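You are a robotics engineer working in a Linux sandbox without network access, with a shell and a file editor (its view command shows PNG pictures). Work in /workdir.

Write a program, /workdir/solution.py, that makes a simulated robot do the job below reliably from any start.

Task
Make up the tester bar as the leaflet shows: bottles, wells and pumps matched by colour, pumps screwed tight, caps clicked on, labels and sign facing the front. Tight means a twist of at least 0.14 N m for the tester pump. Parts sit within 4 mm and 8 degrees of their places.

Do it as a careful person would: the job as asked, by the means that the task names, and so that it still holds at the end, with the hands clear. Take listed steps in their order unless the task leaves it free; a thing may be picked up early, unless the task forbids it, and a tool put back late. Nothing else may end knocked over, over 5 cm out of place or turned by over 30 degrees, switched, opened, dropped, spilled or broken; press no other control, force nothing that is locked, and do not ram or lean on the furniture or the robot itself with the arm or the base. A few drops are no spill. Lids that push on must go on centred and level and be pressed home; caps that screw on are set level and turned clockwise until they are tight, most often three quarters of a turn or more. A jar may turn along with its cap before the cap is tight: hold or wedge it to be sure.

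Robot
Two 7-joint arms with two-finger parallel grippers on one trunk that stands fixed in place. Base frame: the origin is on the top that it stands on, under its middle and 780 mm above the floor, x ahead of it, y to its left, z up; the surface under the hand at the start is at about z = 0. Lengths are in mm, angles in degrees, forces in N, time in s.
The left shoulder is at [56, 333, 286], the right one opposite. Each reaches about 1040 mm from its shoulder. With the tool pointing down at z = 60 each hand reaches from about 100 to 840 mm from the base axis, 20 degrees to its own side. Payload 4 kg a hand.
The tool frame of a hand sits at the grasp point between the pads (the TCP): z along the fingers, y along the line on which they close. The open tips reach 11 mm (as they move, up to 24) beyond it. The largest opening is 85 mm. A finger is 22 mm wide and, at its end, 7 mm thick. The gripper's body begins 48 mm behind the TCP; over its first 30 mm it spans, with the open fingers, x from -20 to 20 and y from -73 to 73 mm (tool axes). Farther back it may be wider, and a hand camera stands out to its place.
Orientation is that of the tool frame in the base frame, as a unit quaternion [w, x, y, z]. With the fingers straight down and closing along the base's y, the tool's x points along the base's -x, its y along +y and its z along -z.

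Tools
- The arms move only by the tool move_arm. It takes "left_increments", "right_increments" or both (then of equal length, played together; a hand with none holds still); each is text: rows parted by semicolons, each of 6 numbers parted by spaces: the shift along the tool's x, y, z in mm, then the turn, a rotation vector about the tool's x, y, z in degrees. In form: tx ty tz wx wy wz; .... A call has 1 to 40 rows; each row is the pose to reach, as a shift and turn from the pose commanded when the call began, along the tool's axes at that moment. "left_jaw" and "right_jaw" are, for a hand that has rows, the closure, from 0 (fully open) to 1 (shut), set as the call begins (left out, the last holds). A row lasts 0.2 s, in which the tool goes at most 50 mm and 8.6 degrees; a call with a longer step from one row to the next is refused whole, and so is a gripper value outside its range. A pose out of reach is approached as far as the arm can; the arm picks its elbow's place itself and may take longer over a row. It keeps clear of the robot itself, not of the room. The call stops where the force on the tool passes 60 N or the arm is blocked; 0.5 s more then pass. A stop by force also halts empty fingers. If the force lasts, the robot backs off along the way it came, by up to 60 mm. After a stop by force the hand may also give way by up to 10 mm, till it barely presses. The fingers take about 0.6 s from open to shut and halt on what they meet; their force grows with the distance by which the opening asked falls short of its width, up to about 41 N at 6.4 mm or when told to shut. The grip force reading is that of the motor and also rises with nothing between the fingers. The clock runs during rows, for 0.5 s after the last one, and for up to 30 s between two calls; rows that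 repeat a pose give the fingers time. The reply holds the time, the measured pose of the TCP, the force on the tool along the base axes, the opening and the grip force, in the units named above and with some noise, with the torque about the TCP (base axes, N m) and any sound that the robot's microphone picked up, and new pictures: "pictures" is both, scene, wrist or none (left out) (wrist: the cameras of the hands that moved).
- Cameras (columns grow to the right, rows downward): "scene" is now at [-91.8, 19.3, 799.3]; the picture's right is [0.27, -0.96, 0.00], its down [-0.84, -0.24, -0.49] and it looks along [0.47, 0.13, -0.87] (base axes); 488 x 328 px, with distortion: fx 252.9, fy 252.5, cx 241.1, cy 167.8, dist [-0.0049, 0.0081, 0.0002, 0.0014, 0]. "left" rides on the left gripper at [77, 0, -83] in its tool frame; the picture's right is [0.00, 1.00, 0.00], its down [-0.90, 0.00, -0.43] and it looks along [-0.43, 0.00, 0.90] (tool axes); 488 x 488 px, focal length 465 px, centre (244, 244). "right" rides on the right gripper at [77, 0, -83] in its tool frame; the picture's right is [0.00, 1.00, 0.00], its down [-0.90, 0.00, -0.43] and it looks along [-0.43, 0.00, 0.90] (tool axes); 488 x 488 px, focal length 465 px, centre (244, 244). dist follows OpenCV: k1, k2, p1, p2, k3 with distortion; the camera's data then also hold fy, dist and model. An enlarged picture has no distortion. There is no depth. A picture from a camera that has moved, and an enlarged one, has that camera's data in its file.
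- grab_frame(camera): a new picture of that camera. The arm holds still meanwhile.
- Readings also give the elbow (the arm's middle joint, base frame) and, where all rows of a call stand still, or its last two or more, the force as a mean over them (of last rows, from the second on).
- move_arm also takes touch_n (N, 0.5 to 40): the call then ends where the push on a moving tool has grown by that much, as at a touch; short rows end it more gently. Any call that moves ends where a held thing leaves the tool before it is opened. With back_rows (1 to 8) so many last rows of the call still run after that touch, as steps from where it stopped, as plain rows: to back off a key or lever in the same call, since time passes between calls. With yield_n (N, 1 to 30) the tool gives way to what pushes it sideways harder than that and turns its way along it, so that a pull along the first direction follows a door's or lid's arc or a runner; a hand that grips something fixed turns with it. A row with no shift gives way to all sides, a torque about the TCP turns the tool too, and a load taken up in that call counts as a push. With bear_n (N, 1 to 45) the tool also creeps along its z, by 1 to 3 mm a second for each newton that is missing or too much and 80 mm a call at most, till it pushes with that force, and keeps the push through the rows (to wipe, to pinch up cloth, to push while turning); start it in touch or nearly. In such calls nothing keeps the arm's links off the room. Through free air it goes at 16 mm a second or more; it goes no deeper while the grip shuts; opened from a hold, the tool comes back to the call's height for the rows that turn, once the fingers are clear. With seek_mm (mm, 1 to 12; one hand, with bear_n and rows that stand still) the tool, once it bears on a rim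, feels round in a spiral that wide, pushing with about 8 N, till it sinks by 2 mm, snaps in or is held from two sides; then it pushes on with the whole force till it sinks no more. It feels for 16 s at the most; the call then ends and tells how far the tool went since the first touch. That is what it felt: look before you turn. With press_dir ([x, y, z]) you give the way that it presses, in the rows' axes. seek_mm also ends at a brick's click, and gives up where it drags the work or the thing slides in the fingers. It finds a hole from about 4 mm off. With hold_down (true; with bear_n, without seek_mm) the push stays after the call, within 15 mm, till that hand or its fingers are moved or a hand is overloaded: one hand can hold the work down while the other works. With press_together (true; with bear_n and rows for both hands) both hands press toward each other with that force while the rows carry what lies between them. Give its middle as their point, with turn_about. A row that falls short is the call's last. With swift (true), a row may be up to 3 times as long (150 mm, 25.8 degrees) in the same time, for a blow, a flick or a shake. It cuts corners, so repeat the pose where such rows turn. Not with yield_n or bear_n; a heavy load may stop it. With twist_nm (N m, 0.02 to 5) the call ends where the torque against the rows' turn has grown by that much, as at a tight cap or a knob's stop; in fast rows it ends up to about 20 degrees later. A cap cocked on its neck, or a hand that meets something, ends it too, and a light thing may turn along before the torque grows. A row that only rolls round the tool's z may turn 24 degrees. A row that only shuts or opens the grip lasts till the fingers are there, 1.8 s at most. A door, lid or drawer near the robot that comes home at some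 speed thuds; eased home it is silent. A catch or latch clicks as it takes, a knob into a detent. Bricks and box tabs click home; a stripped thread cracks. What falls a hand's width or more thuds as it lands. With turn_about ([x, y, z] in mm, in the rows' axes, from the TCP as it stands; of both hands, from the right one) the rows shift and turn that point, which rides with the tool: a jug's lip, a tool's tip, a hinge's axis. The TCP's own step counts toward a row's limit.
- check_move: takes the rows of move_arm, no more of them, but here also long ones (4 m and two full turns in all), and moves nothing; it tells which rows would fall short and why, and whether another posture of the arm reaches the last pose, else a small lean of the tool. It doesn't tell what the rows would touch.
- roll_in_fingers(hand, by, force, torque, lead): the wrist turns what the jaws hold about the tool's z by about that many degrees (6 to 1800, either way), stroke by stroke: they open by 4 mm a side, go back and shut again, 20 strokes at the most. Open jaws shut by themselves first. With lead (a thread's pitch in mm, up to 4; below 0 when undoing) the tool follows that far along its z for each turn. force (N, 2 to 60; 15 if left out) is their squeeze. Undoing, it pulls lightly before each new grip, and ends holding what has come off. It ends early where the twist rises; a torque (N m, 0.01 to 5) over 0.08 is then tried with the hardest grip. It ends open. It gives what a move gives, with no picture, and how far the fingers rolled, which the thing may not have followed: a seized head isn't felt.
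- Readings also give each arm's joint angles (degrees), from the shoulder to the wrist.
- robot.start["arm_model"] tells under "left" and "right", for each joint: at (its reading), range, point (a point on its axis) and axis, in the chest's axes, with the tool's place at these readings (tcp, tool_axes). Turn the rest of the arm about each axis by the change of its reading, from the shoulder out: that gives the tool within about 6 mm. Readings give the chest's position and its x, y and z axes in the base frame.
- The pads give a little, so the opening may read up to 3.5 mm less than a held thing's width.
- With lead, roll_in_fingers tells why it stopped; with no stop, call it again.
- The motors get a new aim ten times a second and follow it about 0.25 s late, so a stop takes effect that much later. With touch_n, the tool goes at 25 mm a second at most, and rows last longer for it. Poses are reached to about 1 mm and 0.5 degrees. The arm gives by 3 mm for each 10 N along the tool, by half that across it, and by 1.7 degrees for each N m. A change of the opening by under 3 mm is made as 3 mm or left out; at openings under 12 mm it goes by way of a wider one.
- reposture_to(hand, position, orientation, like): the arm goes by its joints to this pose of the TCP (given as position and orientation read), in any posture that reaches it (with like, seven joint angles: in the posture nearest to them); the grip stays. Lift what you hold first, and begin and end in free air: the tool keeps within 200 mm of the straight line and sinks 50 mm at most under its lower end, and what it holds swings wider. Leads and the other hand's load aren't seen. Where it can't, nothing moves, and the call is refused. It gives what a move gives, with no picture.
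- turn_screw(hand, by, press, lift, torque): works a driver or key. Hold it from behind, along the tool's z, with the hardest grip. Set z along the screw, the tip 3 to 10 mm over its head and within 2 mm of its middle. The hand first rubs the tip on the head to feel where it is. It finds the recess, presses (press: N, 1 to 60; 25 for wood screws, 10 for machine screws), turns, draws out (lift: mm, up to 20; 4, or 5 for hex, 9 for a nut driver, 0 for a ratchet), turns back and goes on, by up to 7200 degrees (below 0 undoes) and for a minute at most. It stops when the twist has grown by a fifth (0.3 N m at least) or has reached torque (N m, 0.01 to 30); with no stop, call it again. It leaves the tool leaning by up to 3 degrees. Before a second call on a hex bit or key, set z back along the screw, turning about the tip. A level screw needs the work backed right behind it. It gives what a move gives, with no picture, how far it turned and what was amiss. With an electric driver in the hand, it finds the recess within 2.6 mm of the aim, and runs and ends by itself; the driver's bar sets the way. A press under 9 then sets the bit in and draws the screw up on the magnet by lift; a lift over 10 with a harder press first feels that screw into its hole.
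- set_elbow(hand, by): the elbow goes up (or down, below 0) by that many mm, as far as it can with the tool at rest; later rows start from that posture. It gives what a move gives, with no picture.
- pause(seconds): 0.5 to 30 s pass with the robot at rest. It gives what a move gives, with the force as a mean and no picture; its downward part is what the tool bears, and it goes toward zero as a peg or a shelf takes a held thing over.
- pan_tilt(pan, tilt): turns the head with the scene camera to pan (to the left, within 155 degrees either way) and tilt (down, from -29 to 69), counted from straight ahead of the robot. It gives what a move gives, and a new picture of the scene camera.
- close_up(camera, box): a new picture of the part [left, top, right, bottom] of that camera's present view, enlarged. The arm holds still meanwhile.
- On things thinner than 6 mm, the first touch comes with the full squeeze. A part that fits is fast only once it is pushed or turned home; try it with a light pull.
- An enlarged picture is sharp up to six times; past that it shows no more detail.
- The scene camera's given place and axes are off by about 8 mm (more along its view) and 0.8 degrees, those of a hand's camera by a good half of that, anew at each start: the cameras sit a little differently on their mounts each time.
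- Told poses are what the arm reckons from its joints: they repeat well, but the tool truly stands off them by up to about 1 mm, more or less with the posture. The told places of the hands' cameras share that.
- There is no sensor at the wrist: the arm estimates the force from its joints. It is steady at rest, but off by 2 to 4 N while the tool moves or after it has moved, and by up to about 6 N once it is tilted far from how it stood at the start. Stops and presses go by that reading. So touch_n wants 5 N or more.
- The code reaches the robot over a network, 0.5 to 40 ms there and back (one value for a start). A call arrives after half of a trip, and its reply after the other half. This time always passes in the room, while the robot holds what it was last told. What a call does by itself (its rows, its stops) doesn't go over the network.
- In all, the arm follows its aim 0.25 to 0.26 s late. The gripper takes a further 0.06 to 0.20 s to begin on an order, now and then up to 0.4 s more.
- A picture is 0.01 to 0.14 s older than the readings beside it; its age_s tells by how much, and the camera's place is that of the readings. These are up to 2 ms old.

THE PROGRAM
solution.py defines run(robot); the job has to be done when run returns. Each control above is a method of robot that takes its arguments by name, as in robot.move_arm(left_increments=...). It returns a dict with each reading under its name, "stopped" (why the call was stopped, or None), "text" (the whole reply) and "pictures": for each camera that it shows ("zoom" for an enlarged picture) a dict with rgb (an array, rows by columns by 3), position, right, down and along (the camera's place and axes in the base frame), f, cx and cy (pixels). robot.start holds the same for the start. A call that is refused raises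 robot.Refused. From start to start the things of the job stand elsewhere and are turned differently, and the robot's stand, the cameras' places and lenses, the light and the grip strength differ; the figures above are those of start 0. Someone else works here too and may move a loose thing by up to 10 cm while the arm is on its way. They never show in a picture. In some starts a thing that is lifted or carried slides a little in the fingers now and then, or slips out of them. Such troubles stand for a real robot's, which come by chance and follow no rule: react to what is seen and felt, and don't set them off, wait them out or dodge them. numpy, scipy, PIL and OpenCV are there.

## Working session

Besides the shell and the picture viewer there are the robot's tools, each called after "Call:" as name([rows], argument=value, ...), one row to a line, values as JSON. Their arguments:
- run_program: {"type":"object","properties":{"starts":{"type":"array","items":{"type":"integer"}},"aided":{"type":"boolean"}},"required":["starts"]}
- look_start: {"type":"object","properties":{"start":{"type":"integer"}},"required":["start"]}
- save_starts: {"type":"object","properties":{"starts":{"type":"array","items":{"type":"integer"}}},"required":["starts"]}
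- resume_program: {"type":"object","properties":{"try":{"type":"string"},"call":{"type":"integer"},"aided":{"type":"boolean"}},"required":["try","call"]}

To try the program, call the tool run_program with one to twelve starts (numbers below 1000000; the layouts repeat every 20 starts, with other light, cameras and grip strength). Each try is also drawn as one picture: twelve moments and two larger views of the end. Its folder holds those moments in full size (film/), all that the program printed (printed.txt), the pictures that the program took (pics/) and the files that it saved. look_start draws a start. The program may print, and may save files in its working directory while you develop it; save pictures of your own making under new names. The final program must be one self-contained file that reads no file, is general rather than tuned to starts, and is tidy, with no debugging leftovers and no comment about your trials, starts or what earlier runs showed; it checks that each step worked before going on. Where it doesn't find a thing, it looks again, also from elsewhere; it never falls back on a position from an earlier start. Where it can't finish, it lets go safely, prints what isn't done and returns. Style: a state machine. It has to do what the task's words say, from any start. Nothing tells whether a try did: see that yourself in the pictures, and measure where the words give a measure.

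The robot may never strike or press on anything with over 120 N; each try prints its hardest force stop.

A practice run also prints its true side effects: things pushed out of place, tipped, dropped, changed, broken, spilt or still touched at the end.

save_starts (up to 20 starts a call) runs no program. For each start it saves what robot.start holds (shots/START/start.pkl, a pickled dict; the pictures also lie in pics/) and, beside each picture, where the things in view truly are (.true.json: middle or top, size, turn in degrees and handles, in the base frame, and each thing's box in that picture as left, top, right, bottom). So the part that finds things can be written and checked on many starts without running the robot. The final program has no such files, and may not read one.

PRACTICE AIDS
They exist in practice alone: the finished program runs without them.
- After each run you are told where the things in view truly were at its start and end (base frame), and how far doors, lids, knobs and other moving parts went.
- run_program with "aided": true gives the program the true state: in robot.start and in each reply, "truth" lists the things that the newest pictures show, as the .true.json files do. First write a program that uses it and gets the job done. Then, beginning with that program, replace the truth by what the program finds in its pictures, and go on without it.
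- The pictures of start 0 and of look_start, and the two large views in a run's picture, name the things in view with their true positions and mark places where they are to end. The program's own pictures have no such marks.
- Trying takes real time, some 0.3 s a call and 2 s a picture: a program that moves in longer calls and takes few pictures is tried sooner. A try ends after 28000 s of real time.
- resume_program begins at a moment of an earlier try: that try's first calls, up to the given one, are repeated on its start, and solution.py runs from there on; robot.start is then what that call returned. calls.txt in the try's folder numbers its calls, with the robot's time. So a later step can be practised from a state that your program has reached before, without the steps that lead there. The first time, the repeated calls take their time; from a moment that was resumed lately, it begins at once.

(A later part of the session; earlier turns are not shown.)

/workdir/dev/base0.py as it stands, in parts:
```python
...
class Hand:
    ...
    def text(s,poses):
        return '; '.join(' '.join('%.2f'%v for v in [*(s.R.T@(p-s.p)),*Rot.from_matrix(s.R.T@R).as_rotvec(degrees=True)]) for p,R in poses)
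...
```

View /tmp/sheet55.png

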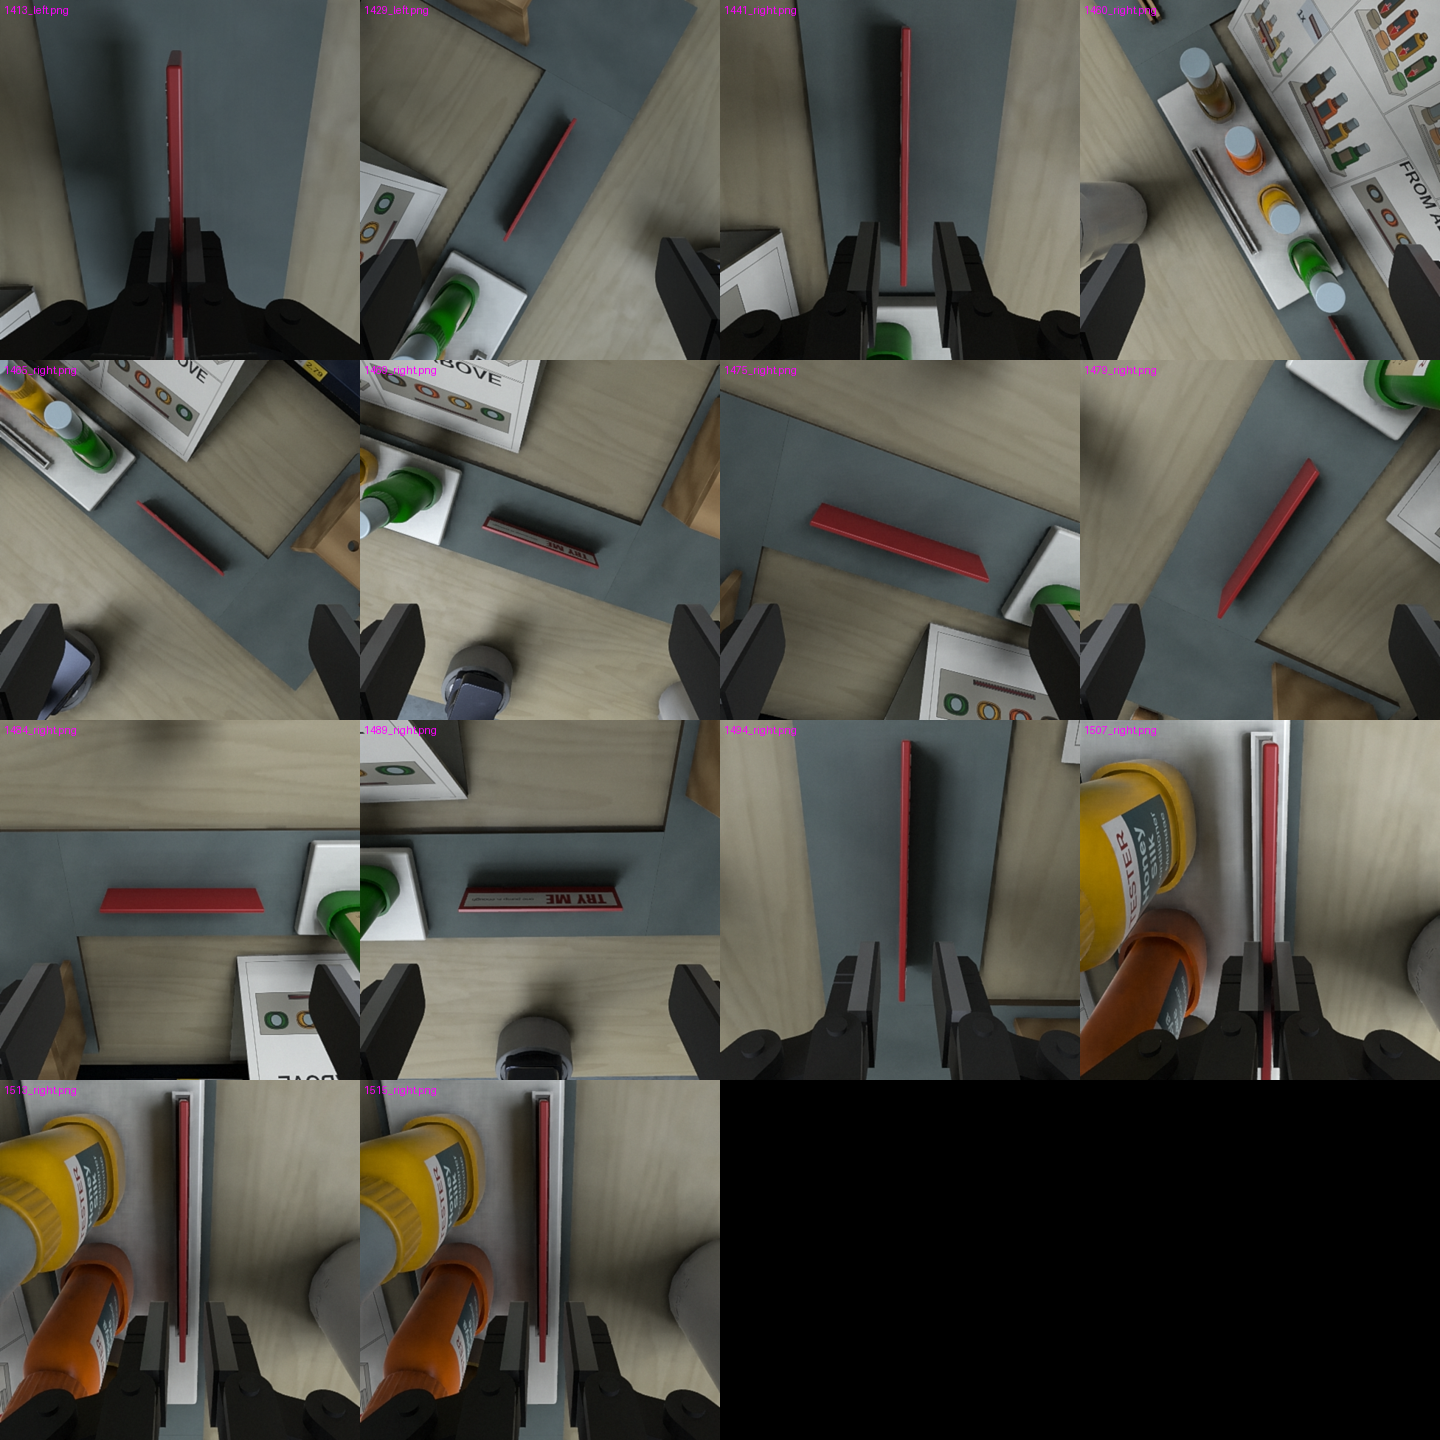

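View /tmp/sheet57.png

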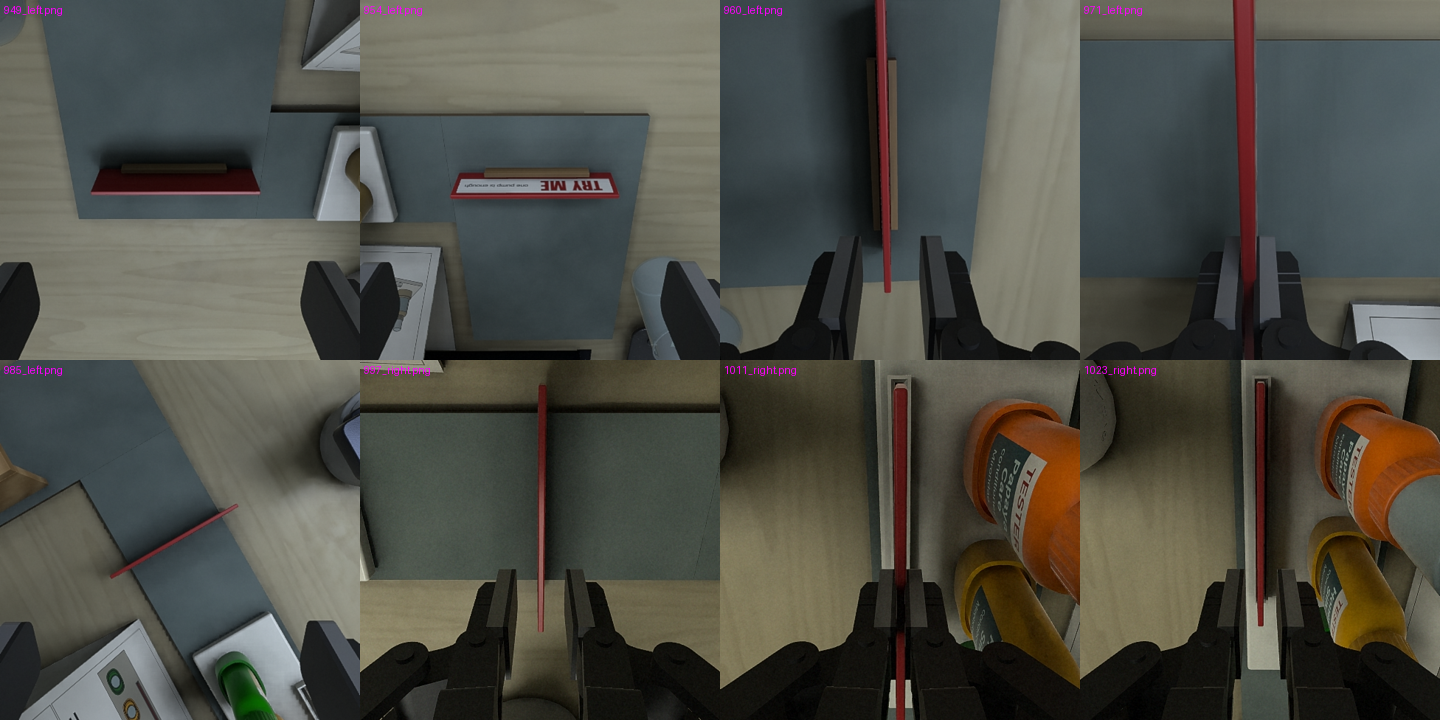

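Call:
run_program(starts=[61,63,64,65,67,69,76])

```text
start 61: the program ran to its end; ended at 1508 s after 945 calls; force stops 0; side effects: none; picture: runs/038_start61/film.png
truly, at the start (base frame, mm): tester bottle middle [335.0, 615.0, 66.0], turned -82.0 degrees; tester bottle middle [429.0, 618.0, 66.0], turned 64.0 degrees; tester bottle middle [340.0, 525.0, 66.0], turned -70.0 degrees; tester bottle middle [415.0, 522.0, 66.0], turned -96.0 degrees; tester sign middle [245.0, 575.0, 29.0], turned -90.0 degrees; tester pump middle [440.0, -171.0, 79.0], turned -90.0 degrees; dust cap middle [217.0, -168.0, 25.0], turned 180.0 degrees; tester pump middle [370.0, -171.0, 79.0], turned -90.0 degrees; dust cap middle [221.0, -249.0, 21.0], turned 97.0 degrees; tester pump middle [440.0, -241.0, 79.0], turned -90.0 degrees; dust cap middle [281.0, -168.0, 25.0], turned 180.0 degrees; tester pump middle [370.0, -241.0, 79.0], turned -90.0 degrees; dust cap middle [281.0, -240.0, 25.0], turned 180.0 degrees; flip lid middle [655.0, 65.0, 265.0], turned to -0.0 degrees (shut 0.0, open 165.0); lab beaker middle [395.0, 725.0, 48.0], turned 180.0 degrees; conditioner bottle middle [583.0, 168.0, 161.0], turned -92.0 degrees
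truly, at the end (base frame, mm): tester bottle middle [261.0, 387.0, 82.0], turned -91.0 degrees; tester bottle middle [260.0, 309.0, 82.0], turned -92.0 degrees; tester bottle middle [260.0, 231.0, 82.0], turned -94.0 degrees; tester bottle middle [260.0, 153.0, 82.0], turned -93.0 degrees; tester sign middle [205.0, 269.0, 45.0], turned -90.0 degrees; tester pump middle [261.0, 387.0, 107.0], turned 106.0 degrees; dust cap middle [261.0, 387.0, 160.0], turned 35.0 degrees; tester pump middle [260.0, 309.0, 107.0], turned 88.0 degrees; dust cap middle [260.0, 153.0, 160.0], turned -111.0 degrees; tester pump middle [260.0, 231.0, 107.0], turned -136.0 degrees; dust cap middle [260.0, 309.0, 160.0], turned -147.0 degrees; tester pump middle [260.0, 153.0, 107.0], turned 146.0 degrees; dust cap middle [260.0, 231.0, 160.0], turned 176.0 degrees; hair towel middle [72.0, 878.0, 29.0], its own corners [[171.0, 935.0, 3.0], [51.0, 852.0, 5.0], [-33.0, 941.0, 3.0], [194.0, 868.0, 9.0]], 19% lying open; lab beaker middle [395.0, 725.0, 48.0], turned 180.0 degrees
truly, parts that move: flip lid turns from 0 (shut) to 165 (open) degrees: -0 at the start, -0 to -0 on the way, -0 at the end; flip lid turns from 0 (shut) to 165 (open) degrees: -0 at the start, -0 to -0 on the way, -0 at the end; flip lid turns from 0 (shut) to 165 (open) degrees: -0 at the start, -0 to -0 on the way, -0 at the end; flip lid turns from 0 (shut) to 165 (open) degrees: -0 at the start, -0 to -0 on the way, -0 at the end; print key slides from 0 (shut) to 4 (open) mm: -0 at the start, -0 to -0 on the way, -0 at the end; kitchen scale tare button slides from 0 (shut) to 2 (open) mm: -0 at the start, -0 to -0 on the way, -0 at the end; price checker switch slides from 0 (shut) to 14 (open) mm: 0 at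 the start, 0 to 0 on the way, 0 at the end; roll cover turns from 0 (shut) to 110 (open) degrees: -0 at the start, -0 to -0 on the way, -0 at the end
bottle of the green well: done
bottle of the yellow well: done
bottle of the orange well: done
bottle of the brown well: done
pump of the green well: done
pump of the orange well: done
pump of the brown well: done
pump of the yellow well: done
cap of the brown well: done
cap of the orange well: done
cap of the yellow well: done
cap of the green well: done
sign: done
The tester bar is made up.

start 63: the program ran to its end; ended at 1731 s after 1099 calls; force stops 0; side effects: none; picture: runs/038_start63/film.png
truly, at the start (base frame, mm): tester bottle middle [335.0, 615.0, 66.0], turned -82.0 degrees; tester bottle middle [413.0, 610.0, 66.0], turned -104.0 degrees; tester bottle middle [340.0, 525.0, 66.0], turned -70.0 degrees; tester bottle middle [403.0, 537.0, 66.0], turned 176.0 degrees; tester sign middle [245.0, 575.0, 29.0], turned -90.0 degrees; tester pump middle [440.0, -171.0, 79.0], turned -90.0 degrees; dust cap middle [209.0, -158.0, 21.0], turned 36.0 degrees; tester pump middle [370.0, -171.0, 79.0], turned -90.0 degrees; dust cap middle [217.0, -240.0, 25.0], turned 180.0 degrees; tester pump middle [440.0, -241.0, 79.0], turned -90.0 degrees; dust cap middle [281.0, -151.0, 21.0], turned 61.0 degrees; tester pump middle [370.0, -241.0, 79.0], turned -90.0 degrees; dust cap middle [281.0, -240.0, 25.0], turned 180.0 degrees; flip lid middle [655.0, 65.0, 265.0], turned to -0.0 degrees (shut 0.0, open 165.0); flip lid middle [655.0, -107.0, 270.0], turned to -0.0 degrees (shut 0.0, open 165.0); conditioner bottle middle [588.0, 145.0, 161.0], turned -95.0 degrees
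truly, at the end (base frame, mm): tester bottle middle [260.0, 387.0, 82.0], turned -92.0 degrees; tester bottle middle [260.0, 308.0, 82.0], turned -92.0 degrees; tester bottle middle [260.0, 230.0, 82.0], turned -92.0 degrees; tester bottle middle [260.0, 153.0, 82.0], turned -92.0 degrees; tester sign middle [205.0, 269.0, 45.0], turned -90.0 degrees; tester pump middle [260.0, 387.0, 107.0], turned 88.0 degrees; dust cap middle [260.0, 230.0, 160.0], turned -88.0 degrees; tester pump middle [260.0, 308.0, 107.0], turned -33.0 degrees; dust cap middle [260.0, 387.0, 160.0], turned -120.0 degrees; tester pump middle [260.0, 230.0, 107.0], turned -135.0 degrees; dust cap middle [260.0, 153.0, 160.0], turned -123.0 degrees; tester pump middle [260.0, 153.0, 107.0], turned 149.0 degrees; dust cap middle [260.0, 308.0, 160.0], turned 159.0 degrees; hair towel middle [72.0, 878.0, 29.0], its own corners [[171.0, 935.0, 3.0], [51.0, 852.0, 5.0], [-33.0, 941.0, 3.0], [194.0, 868.0, 9.0]], 19% lying open; lab beaker middle [395.0, 725.0, 48.0], turned 180.0 degrees
truly, parts that move: flip lid turns from 0 (shut) to 165 (open) degrees: -0 at the start, -0 to -0 on the way, -0 at the end; flip lid turns from 0 (shut) to 165 (open) degrees: -0 at the start, -0 to -0 on the way, -0 at the end; flip lid turns from 0 (shut) to 165 (open) degrees: -0 at the start, -0 to -0 on the way, -0 at the end; flip lid turns from 0 (shut) to 165 (open) degrees: -0 at the start, -0 to -0 on the way, -0 at the end; print key slides from 0 (shut) to 4 (open) mm: -0 at the start, -0 to -0 on the way, -0 at the end; kitchen scale tare button slides from 0 (shut) to 2 (open) mm: -0 at the start, -0 to -0 on the way, -0 at the end; price checker switch slides from 0 (shut) to 14 (open) mm: 0 at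 the start, 0 to 0 on the way, 0 at the end; roll cover turns from 0 (shut) to 110 (open) degrees: -0 at the start, -0 to -0 on the way, -0 at the end
bottle of the green well: done
bottle of the yellow well: done
bottle of the orange well: done
carry: the left arm fell short of its aim (stopped in row 10 (left hand): the held thing left the tool; the commanded pose is now the measured one)
bottle of the brown well: done
pump of the green well: done
pump of the orange well: done
pump of the brown well: done
pump of the yellow well: done
cap of the brown well: done
cap of the orange well: done
cap of the yellow well: done
cap of the green well: done
sign: done
The tester bar is made up.

start 64: the program ran to its end; ended at 1855 s after 1173 calls; force stops 0; side effects: none; picture: runs/038_start64/film.png
truly, at the start (base frame, mm): tester bottle middle [335.0, 615.0, 66.0], turned -82.0 degrees; tester bottle middle [421.0, 603.0, 66.0], turned -177.0 degrees; tester bottle middle [348.0, 541.0, 66.0], turned -29.0 degrees; tester bottle middle [415.0, 522.0, 66.0], turned -96.0 degrees; tester sign middle [245.0, 575.0, 29.0], turned -90.0 degrees; tester pump middle [440.0, -171.0, 79.0], turned -90.0 degrees; dust cap middle [217.0, -168.0, 25.0], turned -180.0 degrees; tester pump middle [370.0, -171.0, 79.0], turned -90.0 degrees; dust cap middle [200.0, -248.0, 21.0], turned -78.0 degrees; tester pump middle [440.0, -241.0, 79.0], turned -90.0 degrees; dust cap middle [280.0, -181.0, 21.0], turned 101.0 degrees; tester pump middle [370.0, -241.0, 79.0], turned -90.0 degrees; dust cap middle [281.0, -240.0, 25.0], turned 180.0 degrees; conditioner bottle middle [592.0, 148.0, 161.0], turned -89.0 degrees; kit board middle [345.0, 200.0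, 49.0], turned -90.0 degrees; flip lid middle [655.0, 65.0, 265.0], turned to -0.0 degrees (shut 0.0, open 165.0)
truly, at the end (base frame, mm): tester bottle middle [260.0, 387.0, 82.0], turned -93.0 degrees; tester bottle middle [260.0, 309.0, 82.0], turned -91.0 degrees; tester bottle middle [260.0, 231.0, 82.0], turned -93.0 degrees; tester bottle middle [260.0, 152.0, 82.0], turned -93.0 degrees; tester sign middle [205.0, 270.0, 45.0], turned -90.0 degrees; tester pump middle [260.0, 387.0, 107.0], turned -135.0 degrees; dust cap middle [260.0, 387.0, 160.0], turned -119.0 degrees; tester pump middle [260.0, 309.0, 107.0], turned 3.0 degrees; dust cap middle [260.0, 231.0, 160.0], turned -151.0 degrees; tester pump middle [260.0, 231.0, 107.0], turned -153.0 degrees; dust cap middle [260.0, 152.0, 160.0], turned -121.0 degrees; tester pump middle [260.0, 152.0, 107.0], turned 147.0 degrees; dust cap middle [260.0, 309.0, 160.0], turned -19.0 degrees; hair towel middle [72.0, 878.0, 29.0], its own corners [[170.0, 935.0, 3.0], [51.0, 852.0, 5.0], [-33.0, 941.0, 3.0], [194.0, 868.0, 9.0]], 19% lying open; lab beaker middle [395.0, 725.0, 48.0], turned -180.0 degrees
truly, parts that move: flip lid turns from 0 (shut) to 165 (open) degrees: -0 at the start, -0 to -0 on the way, -0 at the end; flip lid turns from 0 (shut) to 165 (open) degrees: -0 at the start, -0 to -0 on the way, -0 at the end; flip lid turns from 0 (shut) to 165 (open) degrees: -0 at the start, -0 to -0 on the way, -0 at the end; flip lid turns from 0 (shut) to 165 (open) degrees: -0 at the start, -0 to -0 on the way, -0 at the end; print key slides from 0 (shut) to 4 (open) mm: -0 at the start, -0 to -0 on the way, -0 at the end; kitchen scale tare button slides from 0 (shut) to 2 (open) mm: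 -0 at the start, -0 to -0 on the way, -0 at the end; price checker switch slides from 0 (shut) to 14 (open) mm: 0 at the start, 0 to 0 on the way, 0 at the end; roll cover turns from 0 (shut) to 110 (open) degrees: -0 at the start, -0 to -0 on the way, -0 at the end
bottle of the yellow well: done
bottle of the green well: done
bottle of the orange well: done
bottle of the brown well: done
pump of the green well: done
pump of the orange well: done
carry: the left arm fell short of its aim (stopped in row 4 (left hand): the held thing left the tool; the commanded pose is now the measured one)
pump of the brown well: done
pump of the yellow well: done
carry: the left arm fell short of its aim (stopped in row 13 (left hand): the held thing left the tool; the commanded pose is now the measured one)
cap of the brown well: done
cap of the orange well: done
cap of the yellow well: done
carry: the left arm fell short of its aim (stopped in row 11 (left hand): the held thing left the tool; the commanded pose is now the measured one)
cap of the green well: done
sign: done
The tester bar is made up.

start 65: the program ran to its end; ended at 1493 s after 912 calls; force stops 0; side effects: none; picture: runs/038_start65/film.png
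truly, at the start (base frame, mm): tester bottle middle [421.0, 620.0, 66.0], turned 74.0 degrees; tester bottle middle [340.0, 525.0, 66.0], turned -70.0 degrees; tester bottle middle [421.0, 542.0, 66.0], turned 139.0 degrees; tester sign middle [245.0, 575.0, 29.0], turned -90.0 degrees; tester pump middle [440.0, -171.0, 79.0], turned -90.0 degrees; dust cap middle [206.0, -168.0, 21.0], turned 16.0 degrees; tester pump middle [370.0, -171.0, 79.0], turned -90.0 degrees; dust cap middle [217.0, -240.0, 25.0], turned 180.0 degrees; tester pump middle [440.0, -241.0, 79.0], turned -90.0 degrees; dust cap middle [281.0, -168.0, 25.0], turned 180.0 degrees; tester pump middle [370.0, -241.0, 79.0], turned -90.0 degrees; dust cap middle [281.0, -240.0, 25.0], turned 180.0 degrees; conditioner bottle middle [592.0, 424.0, 161.0], turned -84.0 degrees; conditioner bottle middle [577.0, 507.0, 161.0], turned -90.0 degrees; conditioner bottle middle [578.0, 329.0, 161.0], turned -82.0 degrees; conditioner bottle middle [578.0, 587.0, 161.0], turned -92.0 degrees
truly, at the end (base frame, mm): tester bottle middle [260.0, 386.0, 82.0], turned -93.0 degrees; tester bottle middle [260.0, 308.0, 82.0], turned -92.0 degrees; tester bottle middle [260.0, 231.0, 82.0], turned -93.0 degrees; tester bottle middle [260.0, 152.0, 82.0], turned -93.0 degrees; tester sign middle [205.0, 270.0, 45.0], turned -90.0 degrees; tester pump middle [260.0, 386.0, 107.0], turned -34.0 degrees; dust cap middle [260.0, 152.0, 160.0], turned -106.0 degrees; tester pump middle [260.0, 308.0, 107.0], turned -30.0 degrees; dust cap middle [260.0, 386.0, 160.0], turned -139.0 degrees; tester pump middle [260.0, 231.0, 107.0], turned -154.0 degrees; dust cap middle [260.0, 308.0, 160.0], turned -154.0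 degrees; tester pump middle [260.0, 152.0, 107.0], turned 148.0 degrees; dust cap middle [260.0, 231.0, 160.0], turned 135.0 degrees; hair towel middle [72.0, 878.0, 29.0], its own corners [[171.0, 935.0, 3.0], [51.0, 852.0, 5.0], [-33.0, 941.0, 3.0], [194.0, 868.0, 9.0]], 19% lying open; lab beaker middle [395.0, 725.0, 48.0], turned 180.0 degrees
truly, parts that move: flip lid turns from 0 (shut) to 165 (open) degrees: -0 at the start, -0 to -0 on the way, -0 at the end; flip lid turns from 0 (shut) to 165 (open) degrees: -0 at the start, -0 to -0 on the way, -0 at the end; flip lid turns from 0 (shut) to 165 (open) degrees: -0 at the start, -0 to -0 on the way, -0 at the end; flip lid turns from 0 (shut) to 165 (open) degrees: -0 at the start, -0 to -0 on the way, -0 at the end; price checker switch slides from 0 (shut) to 14 (open) mm: 0 at the start, 0 to 0 on the way, 0 at the end; ticket printer switch slides from 0 (shut) to 14 (open) mm: 0 at the start, 0 to 0 on the way, 0 at the end; print key slides from 0 (shut) to 4 (open) mm: -0 at the start, -0 to -0 on the way, -0 at the end; flip lid turns from 0 (shut) to 165 (open) degrees: 0 at the start, 0 to 0 on the way, 0 at the end
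bottle of the green well: done
bottle of the yellow well: done
bottle of the orange well: done
bottle of the brown well: done
pump of the green well: done
pump of the orange well: done
pump of the brown well: done
pump of the yellow well: done
cap of the brown well: done
cap of the orange well: done
cap of the yellow well: done
cap of the green well: done
sign: done
The tester bar is made up.

start 67: the program ran to its end; ended at 1695 s after 1045 calls; force stops 0; side effects: none; picture: runs/038_start67/film.png
truly, at the start (base frame, mm): tester bottle middle [347.0, 596.0, 66.0], turned 29.0 degrees; tester bottle middle [413.0, 610.0, 66.0], turned -104.0 degrees; tester bottle middle [340.0, 525.0, 66.0], turned -70.0 degrees; tester bottle middle [415.0, 522.0, 66.0], turned -96.0 degrees; tester sign middle [245.0, 575.0, 29.0], turned -90.0 degrees; tester pump middle [440.0, -171.0, 79.0], turned -90.0 degrees; dust cap middle [233.0, -161.0, 21.0], turned 178.0 degrees; tester pump middle [370.0, -171.0, 79.0], turned -90.0 degrees; dust cap middle [225.0, -230.0, 21.0], turned -99.0 degrees; tester pump middle [440.0, -241.0, 79.0], turned -90.0 degrees; dust cap middle [281.0, -168.0, 25.0], turned 180.0 degrees; tester pump middle [370.0, -241.0, 79.0], turned -90.0 degrees; dust cap middle [281.0, -240.0, 25.0], turned 180.0 degrees; conditioner bottle middle [575.0, 333.0, 161.0], turned -92.0 degrees; conditioner bottle middle [577.0, 409.0, 161.0], turned -90.0 degrees; leaflet middle [416.0, 266.0, 133.0], turned -91.0 degrees
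truly, at the end (base frame, mm): tester bottle middle [260.0, 387.0, 82.0], turned -91.0 degrees; tester bottle middle [260.0, 309.0, 82.0], turned -93.0 degrees; tester bottle middle [260.0, 230.0, 82.0], turned -92.0 degrees; tester bottle middle [260.0, 153.0, 82.0], turned -93.0 degrees; tester sign middle [205.0, 269.0, 45.0], turned -90.0 degrees; tester pump middle [260.0, 387.0, 107.0], turned 88.0 degrees; dust cap middle [260.0, 153.0, 160.0], turned -126.0 degrees; tester pump middle [260.0, 309.0, 107.0], turned 85.0 degrees; dust cap middle [260.0, 230.0, 160.0], turned -109.0 degrees; tester pump middle [260.0, 230.0, 107.0], turned -132.0 degrees; dust cap middle [260.0, 387.0, 160.0], turned -152.0 degrees; tester pump middle [260.0, 153.0, 107.0], turned 145.0 degrees; dust cap middle [260.0, 309.0, 160.0], turned -45.0 degrees; hair towel middle [72.0, 878.0, 29.0], its own corners [[170.0, 935.0, 3.0], [51.0, 852.0, 5.0], [-33.0, 941.0, 3.0], [194.0, 868.0, 9.0]], 19% lying open; lab beaker middle [395.0, 725.0, 48.0], turned -180.0 degrees
truly, parts that move: flip lid turns from 0 (shut) to 165 (open) degrees: -0 at the start, -0 to -0 on the way, -0 at the end; flip lid turns from 0 (shut) to 165 (open) degrees: -0 at the start, -0 to -0 on the way, -0 at the end; flip lid turns from 0 (shut) to 165 (open) degrees: -0 at the start, -0 to -0 on the way, -0 at the end; price checker switch slides from 0 (shut) to 14 (open) mm: 0 at the start, 0 to 0 on the way, 0 at the end; ticket printer switch slides from 0 (shut) to 14 (open) mm: 0 at the start, 0 to 0 on the way, 0 at the end; print key slides from 0 (shut) to 4 (open) mm: -0 at the start, -0 to -0 on the way, -0 at the end; kitchen scale tare button slides from 0 (shut) to 2 (open) mm: -0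 at the start, -0 to -0 on the way, -0 at the end
carry: the left arm fell short of its aim (stopped in row 5 (left hand): the held thing left the tool; the commanded pose is now the measured one)
bottle of the green well: done
bottle of the yellow well: done
bottle of the orange well: done
bottle of the brown well: done
pump of the green well: done
pump of the orange well: done
pump of the brown well: done
pump of the yellow well: done
cap of the brown well: done
cap of the orange well: done
cap of the yellow well: done
cap of the green well: done
carry: the left arm fell short of its aim (stopped in row 1 (left hand): the held thing left the tool; the commanded pose is now the measured one)
sign: done
The tester bar is made up.

start 69: the program ran to its end; ended at 1648 s after 1062 calls; force stops 0; side effects: none; picture: runs/038_start69/film.png
truly, at the start (base frame, mm): tester bottle middle [323.0, 547.0, 66.0], turned -22.0 degrees; tester bottle middle [413.0, 560.0, 66.0], turned -104.0 degrees; tester bottle middle [340.0, 475.0, 66.0], turned -70.0 degrees; tester bottle middle [415.0, 472.0, 66.0], turned -96.0 degrees; tester sign middle [245.0, 525.0, 29.0], turned -90.0 degrees; tester pump middle [440.0, -221.0, 79.0], turned -90.0 degrees; dust cap middle [217.0, -218.0, 25.0], turned 180.0 degrees; tester pump middle [370.0, -221.0, 79.0], turned -90.0 degrees; dust cap middle [217.0, -290.0, 25.0], turned 180.0 degrees; tester pump middle [440.0, -291.0, 79.0], turned -90.0 degrees; dust cap middle [281.0, -218.0, 25.0], turned 180.0 degrees; tester pump middle [370.0, -291.0, 79.0], turned -90.0 degrees; dust cap middle [281.0, -290.0, 25.0], turned 180.0 degrees; flip lid middle [655.0, -59.0, 265.0], turned to -0.0 degrees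 (shut 0.0, open 165.0); flip lid middle [655.0, 15.0, 265.0], turned to -0.0 degrees (shut 0.0, open 165.0); flip lid middle [655.0, -157.0, 270.0], turned to -0.0 degrees (shut 0.0, open 165.0)
truly, at the end (base frame, mm): tester bottle middle [260.0, 336.0, 82.0], turned -93.0 degrees; tester bottle middle [260.0, 259.0, 82.0], turned -93.0 degrees; tester bottle middle [260.0, 181.0, 82.0], turned -93.0 degrees; tester bottle middle [260.0, 103.0, 82.0], turned -93.0 degrees; tester sign middle [205.0, 219.0, 45.0], turned -90.0 degrees; tester pump middle [260.0, 336.0, 107.0], turned -33.0 degrees; dust cap middle [260.0, 336.0, 160.0], turned -109.0 degrees; tester pump middle [260.0, 259.0, 107.0], turned -34.0 degrees; dust cap middle [260.0, 181.0, 160.0], turned -121.0 degrees; tester pump middle [260.0, 181.0, 107.0], turned -156.0 degrees; dust cap middle [260.0, 259.0, 160.0], turned 0.0 degrees; tester pump middle [260.0, 103.0, 107.0], turned -112.0 degrees; dust cap middle [260.0, 103.0, 160.0], turned -105.0 degrees; hair towel middle [72.0, 828.0, 29.0], its own corners [[170.0, 885.0, 3.0], [51.0, 802.0, 5.0], [-33.0, 891.0, 3.0], [194.0, 818.0, 9.0]], 19% lying open; lab beaker middle [395.0, 675.0, 48.0], turned -180.0 degrees; block of goods-in forms middle [265.0, -510.0, 5.0], turned -90.0 degrees
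truly, parts that move: flip lid turns from 0 (shut) to 165 (open) degrees: -0 at the start, -0 to -0 on the way, -0 at the end; flip lid turns from 0 (shut) to 165 (open) degrees: -0 at the start, -0 to -0 on the way, -0 at the end; flip lid turns from 0 (shut) to 165 (open) degrees: -0 at the start, -0 to -0 on the way, -0 at the end; flip lid turns from 0 (shut) to 165 (open) degrees: -0 at the start, -0 to -0 on the way, -0 at the end; price checker switch slides from 0 (shut) to 14 (open) mm: 0 at the start, 0 to 0 on the way, 0 at the end; flip lid turns from 0 (shut) to 165 (open) degrees: -0 at the start, -0 to -0 on the way, -0 at the end; ticket printer switch slides from 0 (shut) to 14 (open) mm: 0 at the start, 0 to 0 on the way, 0 at the end; kitchen scale tare button slides from 0 (shut) to 2 (open) mm: -0 at the start, -0 to -0 on the way, -0 at the end
bottle of the green well: done
bottle of the yellow well: done
bottle of the orange well: done
bottle of the brown well: done
pump of the orange well: done
pump of the green well: done
pump of the brown well: done
pump of the yellow well: done
carry: the left arm fell short of its aim (stopped in row 6 (left hand): the held thing left the tool; the commanded pose is now the measured one)
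cap of the brown well: done
cap of the orange well: done
cap of the yellow well: done
cap of the green well: done
sign: done
The tester bar is made up.

start 76: the program ran to its end; ended at 1498 s after 975 calls; force stops 0; side effects: none; picture: runs/038_start76/film.png
truly, at the start (base frame, mm): tester bottle middle [335.0, 615.0, 66.0], turned -82.0 degrees; tester bottle middle [413.0, 610.0, 66.0], turned -104.0 degrees; tester bottle middle [340.0, 525.0, 66.0], turned -70.0 degrees; tester bottle middle [415.0, 522.0, 66.0], turned -96.0 degrees; tester sign middle [245.0, 575.0, 29.0], turned -90.0 degrees; tester pump middle [440.0, -171.0, 79.0], turned -90.0 degrees; dust cap middle [217.0, -168.0, 25.0], turned 180.0 degrees; tester pump middle [370.0, -171.0, 79.0], turned -90.0 degrees; dust cap middle [217.0, -240.0, 25.0], turned 180.0 degrees; tester pump middle [440.0, -241.0, 79.0], turned -90.0 degrees; dust cap middle [281.0, -168.0, 25.0], turned 180.0 degrees; tester pump middle [370.0, -241.0, 79.0], turned -90.0 degrees; dust cap middle [281.0, -240.0, 25.0], turned 180.0 degrees; conditioner bottle middle [577.0, 154.0, 161.0], turned -88.0 degrees; flip lid middle [655.0, 65.0, 265.0], turned to -0.0 degrees (shut 0.0, open 165.0); lab beaker middle [395.0, 725.0, 48.0], turned 180.0 degrees
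truly, at the end (base frame, mm): tester bottle middle [260.0, 387.0, 82.0], turned -93.0 degrees; tester bottle middle [260.0, 309.0, 82.0], turned -93.0 degrees; tester bottle middle [260.0, 230.0, 82.0], turned -91.0 degrees; tester bottle middle [260.0, 153.0, 82.0], turned -91.0 degrees; tester sign middle [205.0, 270.0, 45.0], turned -90.0 degrees; tester pump middle [260.0, 387.0, 107.0], turned 146.0 degrees; dust cap middle [260.0, 387.0, 160.0], turned -139.0 degrees; tester pump middle [260.0, 309.0, 107.0], turned -144.0 degrees; dust cap middle [260.0, 309.0, 160.0], turned -140.0 degrees; tester pump middle [260.0, 230.0, 107.0], turned -151.0 degrees; dust cap middle [260.0, 230.0, 160.0], turned -155.0 degrees; tester pump middle [260.0, 153.0, 107.0], turned 149.0 degrees; dust cap middle [260.0, 153.0, 160.0], turned -104.0 degrees; hair towel middle [72.0, 878.0, 29.0], its own corners [[171.0, 935.0, 3.0], [51.0, 852.0, 5.0], [-33.0, 941.0, 3.0], [194.0, 868.0, 9.0]], 19% lying open; lab beaker middle [395.0, 725.0, 48.0], turned 180.0 degrees
truly, parts that move: flip lid turns from 0 (shut) to 165 (open) degrees: -0 at the start, -0 to -0 on the way, -0 at the end; flip lid turns from 0 (shut) to 165 (open) degrees: -0 at the start, -0 to -0 on the way, -0 at the end; flip lid turns from 0 (shut) to 165 (open) degrees: -0 at the start, -0 to -0 on the way, -0 at the end; flip lid turns from 0 (shut) to 165 (open) degrees: -0 at the start, -0 to -0 on the way, -0 at the end; print key slides from 0 (shut) to 4 (open) mm: -0 at the start, -0 to -0 on the way, -0 at the end; kitchen scale tare button slides from 0 (shut) to 2 (open) mm: -0 at the start, -0 to -0 on the way, -0 at the end; price checker switch slides from 0 (shut) to 14 (open) mm: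 0 at the start, 0 to 0 on the way, 0 at the end; roll cover turns from 0 (shut) to 110 (open) degrees: -0 at the start, -0 to -0 on the way, -0 at the end
bottle of the green well: done
bottle of the yellow well: done
bottle of the orange well: done
bottle of the brown well: done
pump of the green well: done
pump of the orange well: done
pump of the brown well: done
pump of the yellow well: done
cap of the brown well: done
cap of the orange well: done
cap of the yellow well: done
cap of the green well: done
sign: done
The tester bar is made up.
```

```bash
cd /workdir && md5sum solution.py runs/03[678]_*/solution.py | cut -d' ' -f1 | sort | uniq -c; grep -c "left the tool" runs/03[678]_*/printed.txt | grep -v ":0"; grep -H "^pick\|^seat\|^screw\|^check\|^press\|^review\|^choose" runs/03[678]_*/printed.txt; python - <<'E'
import glob,os
from PIL import Image, ImageDraw
runs=sorted(glob.glob('runs/038_*'))
S=330
sheet=Image.new('RGB',(S*4,S*2))
for i,r in enumerate(runs):
    pics=sorted(glob.glob(r+'/pics/*.png'),key=lambda p:int(os.path.basename(p).split('_')[0]))
    im=Image.open(pics[-1]).convert('RGB').resize((S,S))
    ImageDraw.Draw(im).text((4,4),r[5:],fill=(255,255,0))
    sheet.paste(im,(S*(i%4),S*(i//4)))
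sheet.save('/tmp/ends2.png')
E
```

```text
     21 02637728151d5945de380686d1a3eff0
runs/036_start55/printed.txt:1
runs/036_start57/printed.txt:1
runs/038_start63/printed.txt:1
runs/038_start64/printed.txt:3
runs/038_start67/printed.txt:2
runs/038_start69/printed.txt:1
runs/036_start55/printed.txt:seat: the yellow pump does not go into its place
runs/036_start55/printed.txt:pick: the fingers did not close well on the blue cap
runs/037_start58/printed.txt:pick: the hand met something on its way to the blue cap
runs/037_start59/printed.txt:pick: the fingers did not close well on the blue cap
runs/037_start62/printed.txt:pick: the hand met something on its way to the blue cap
```

View /tmp/ends2.png

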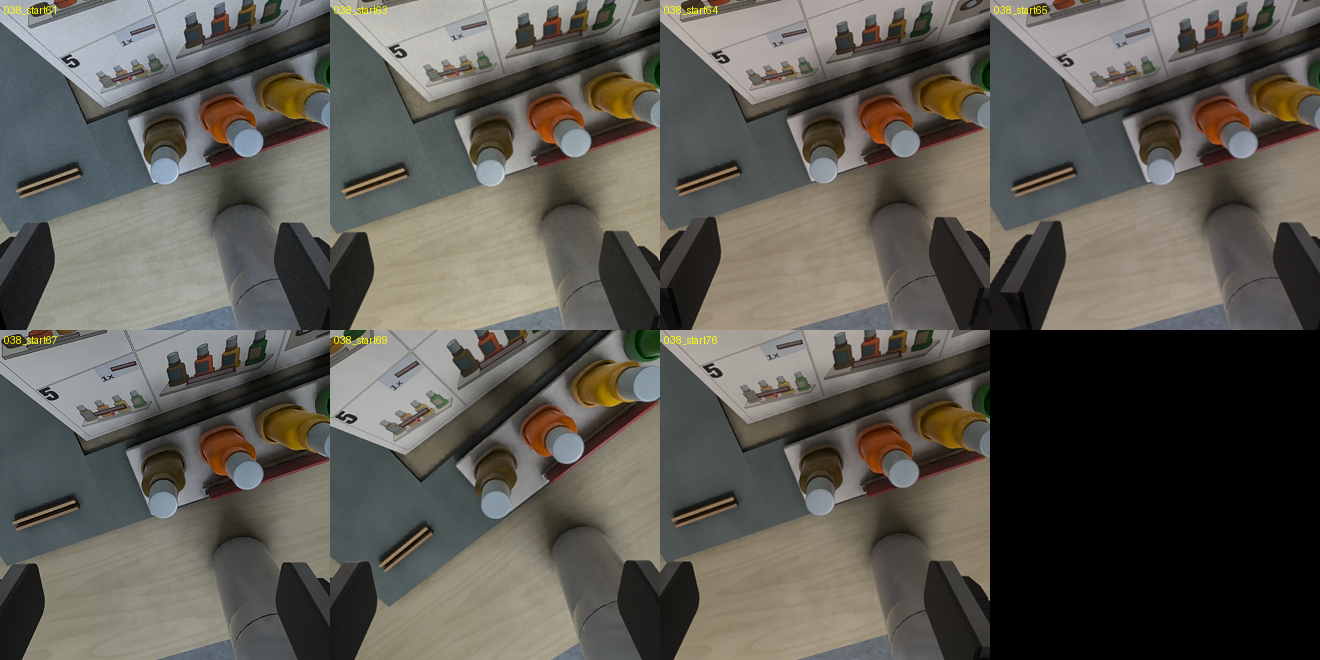

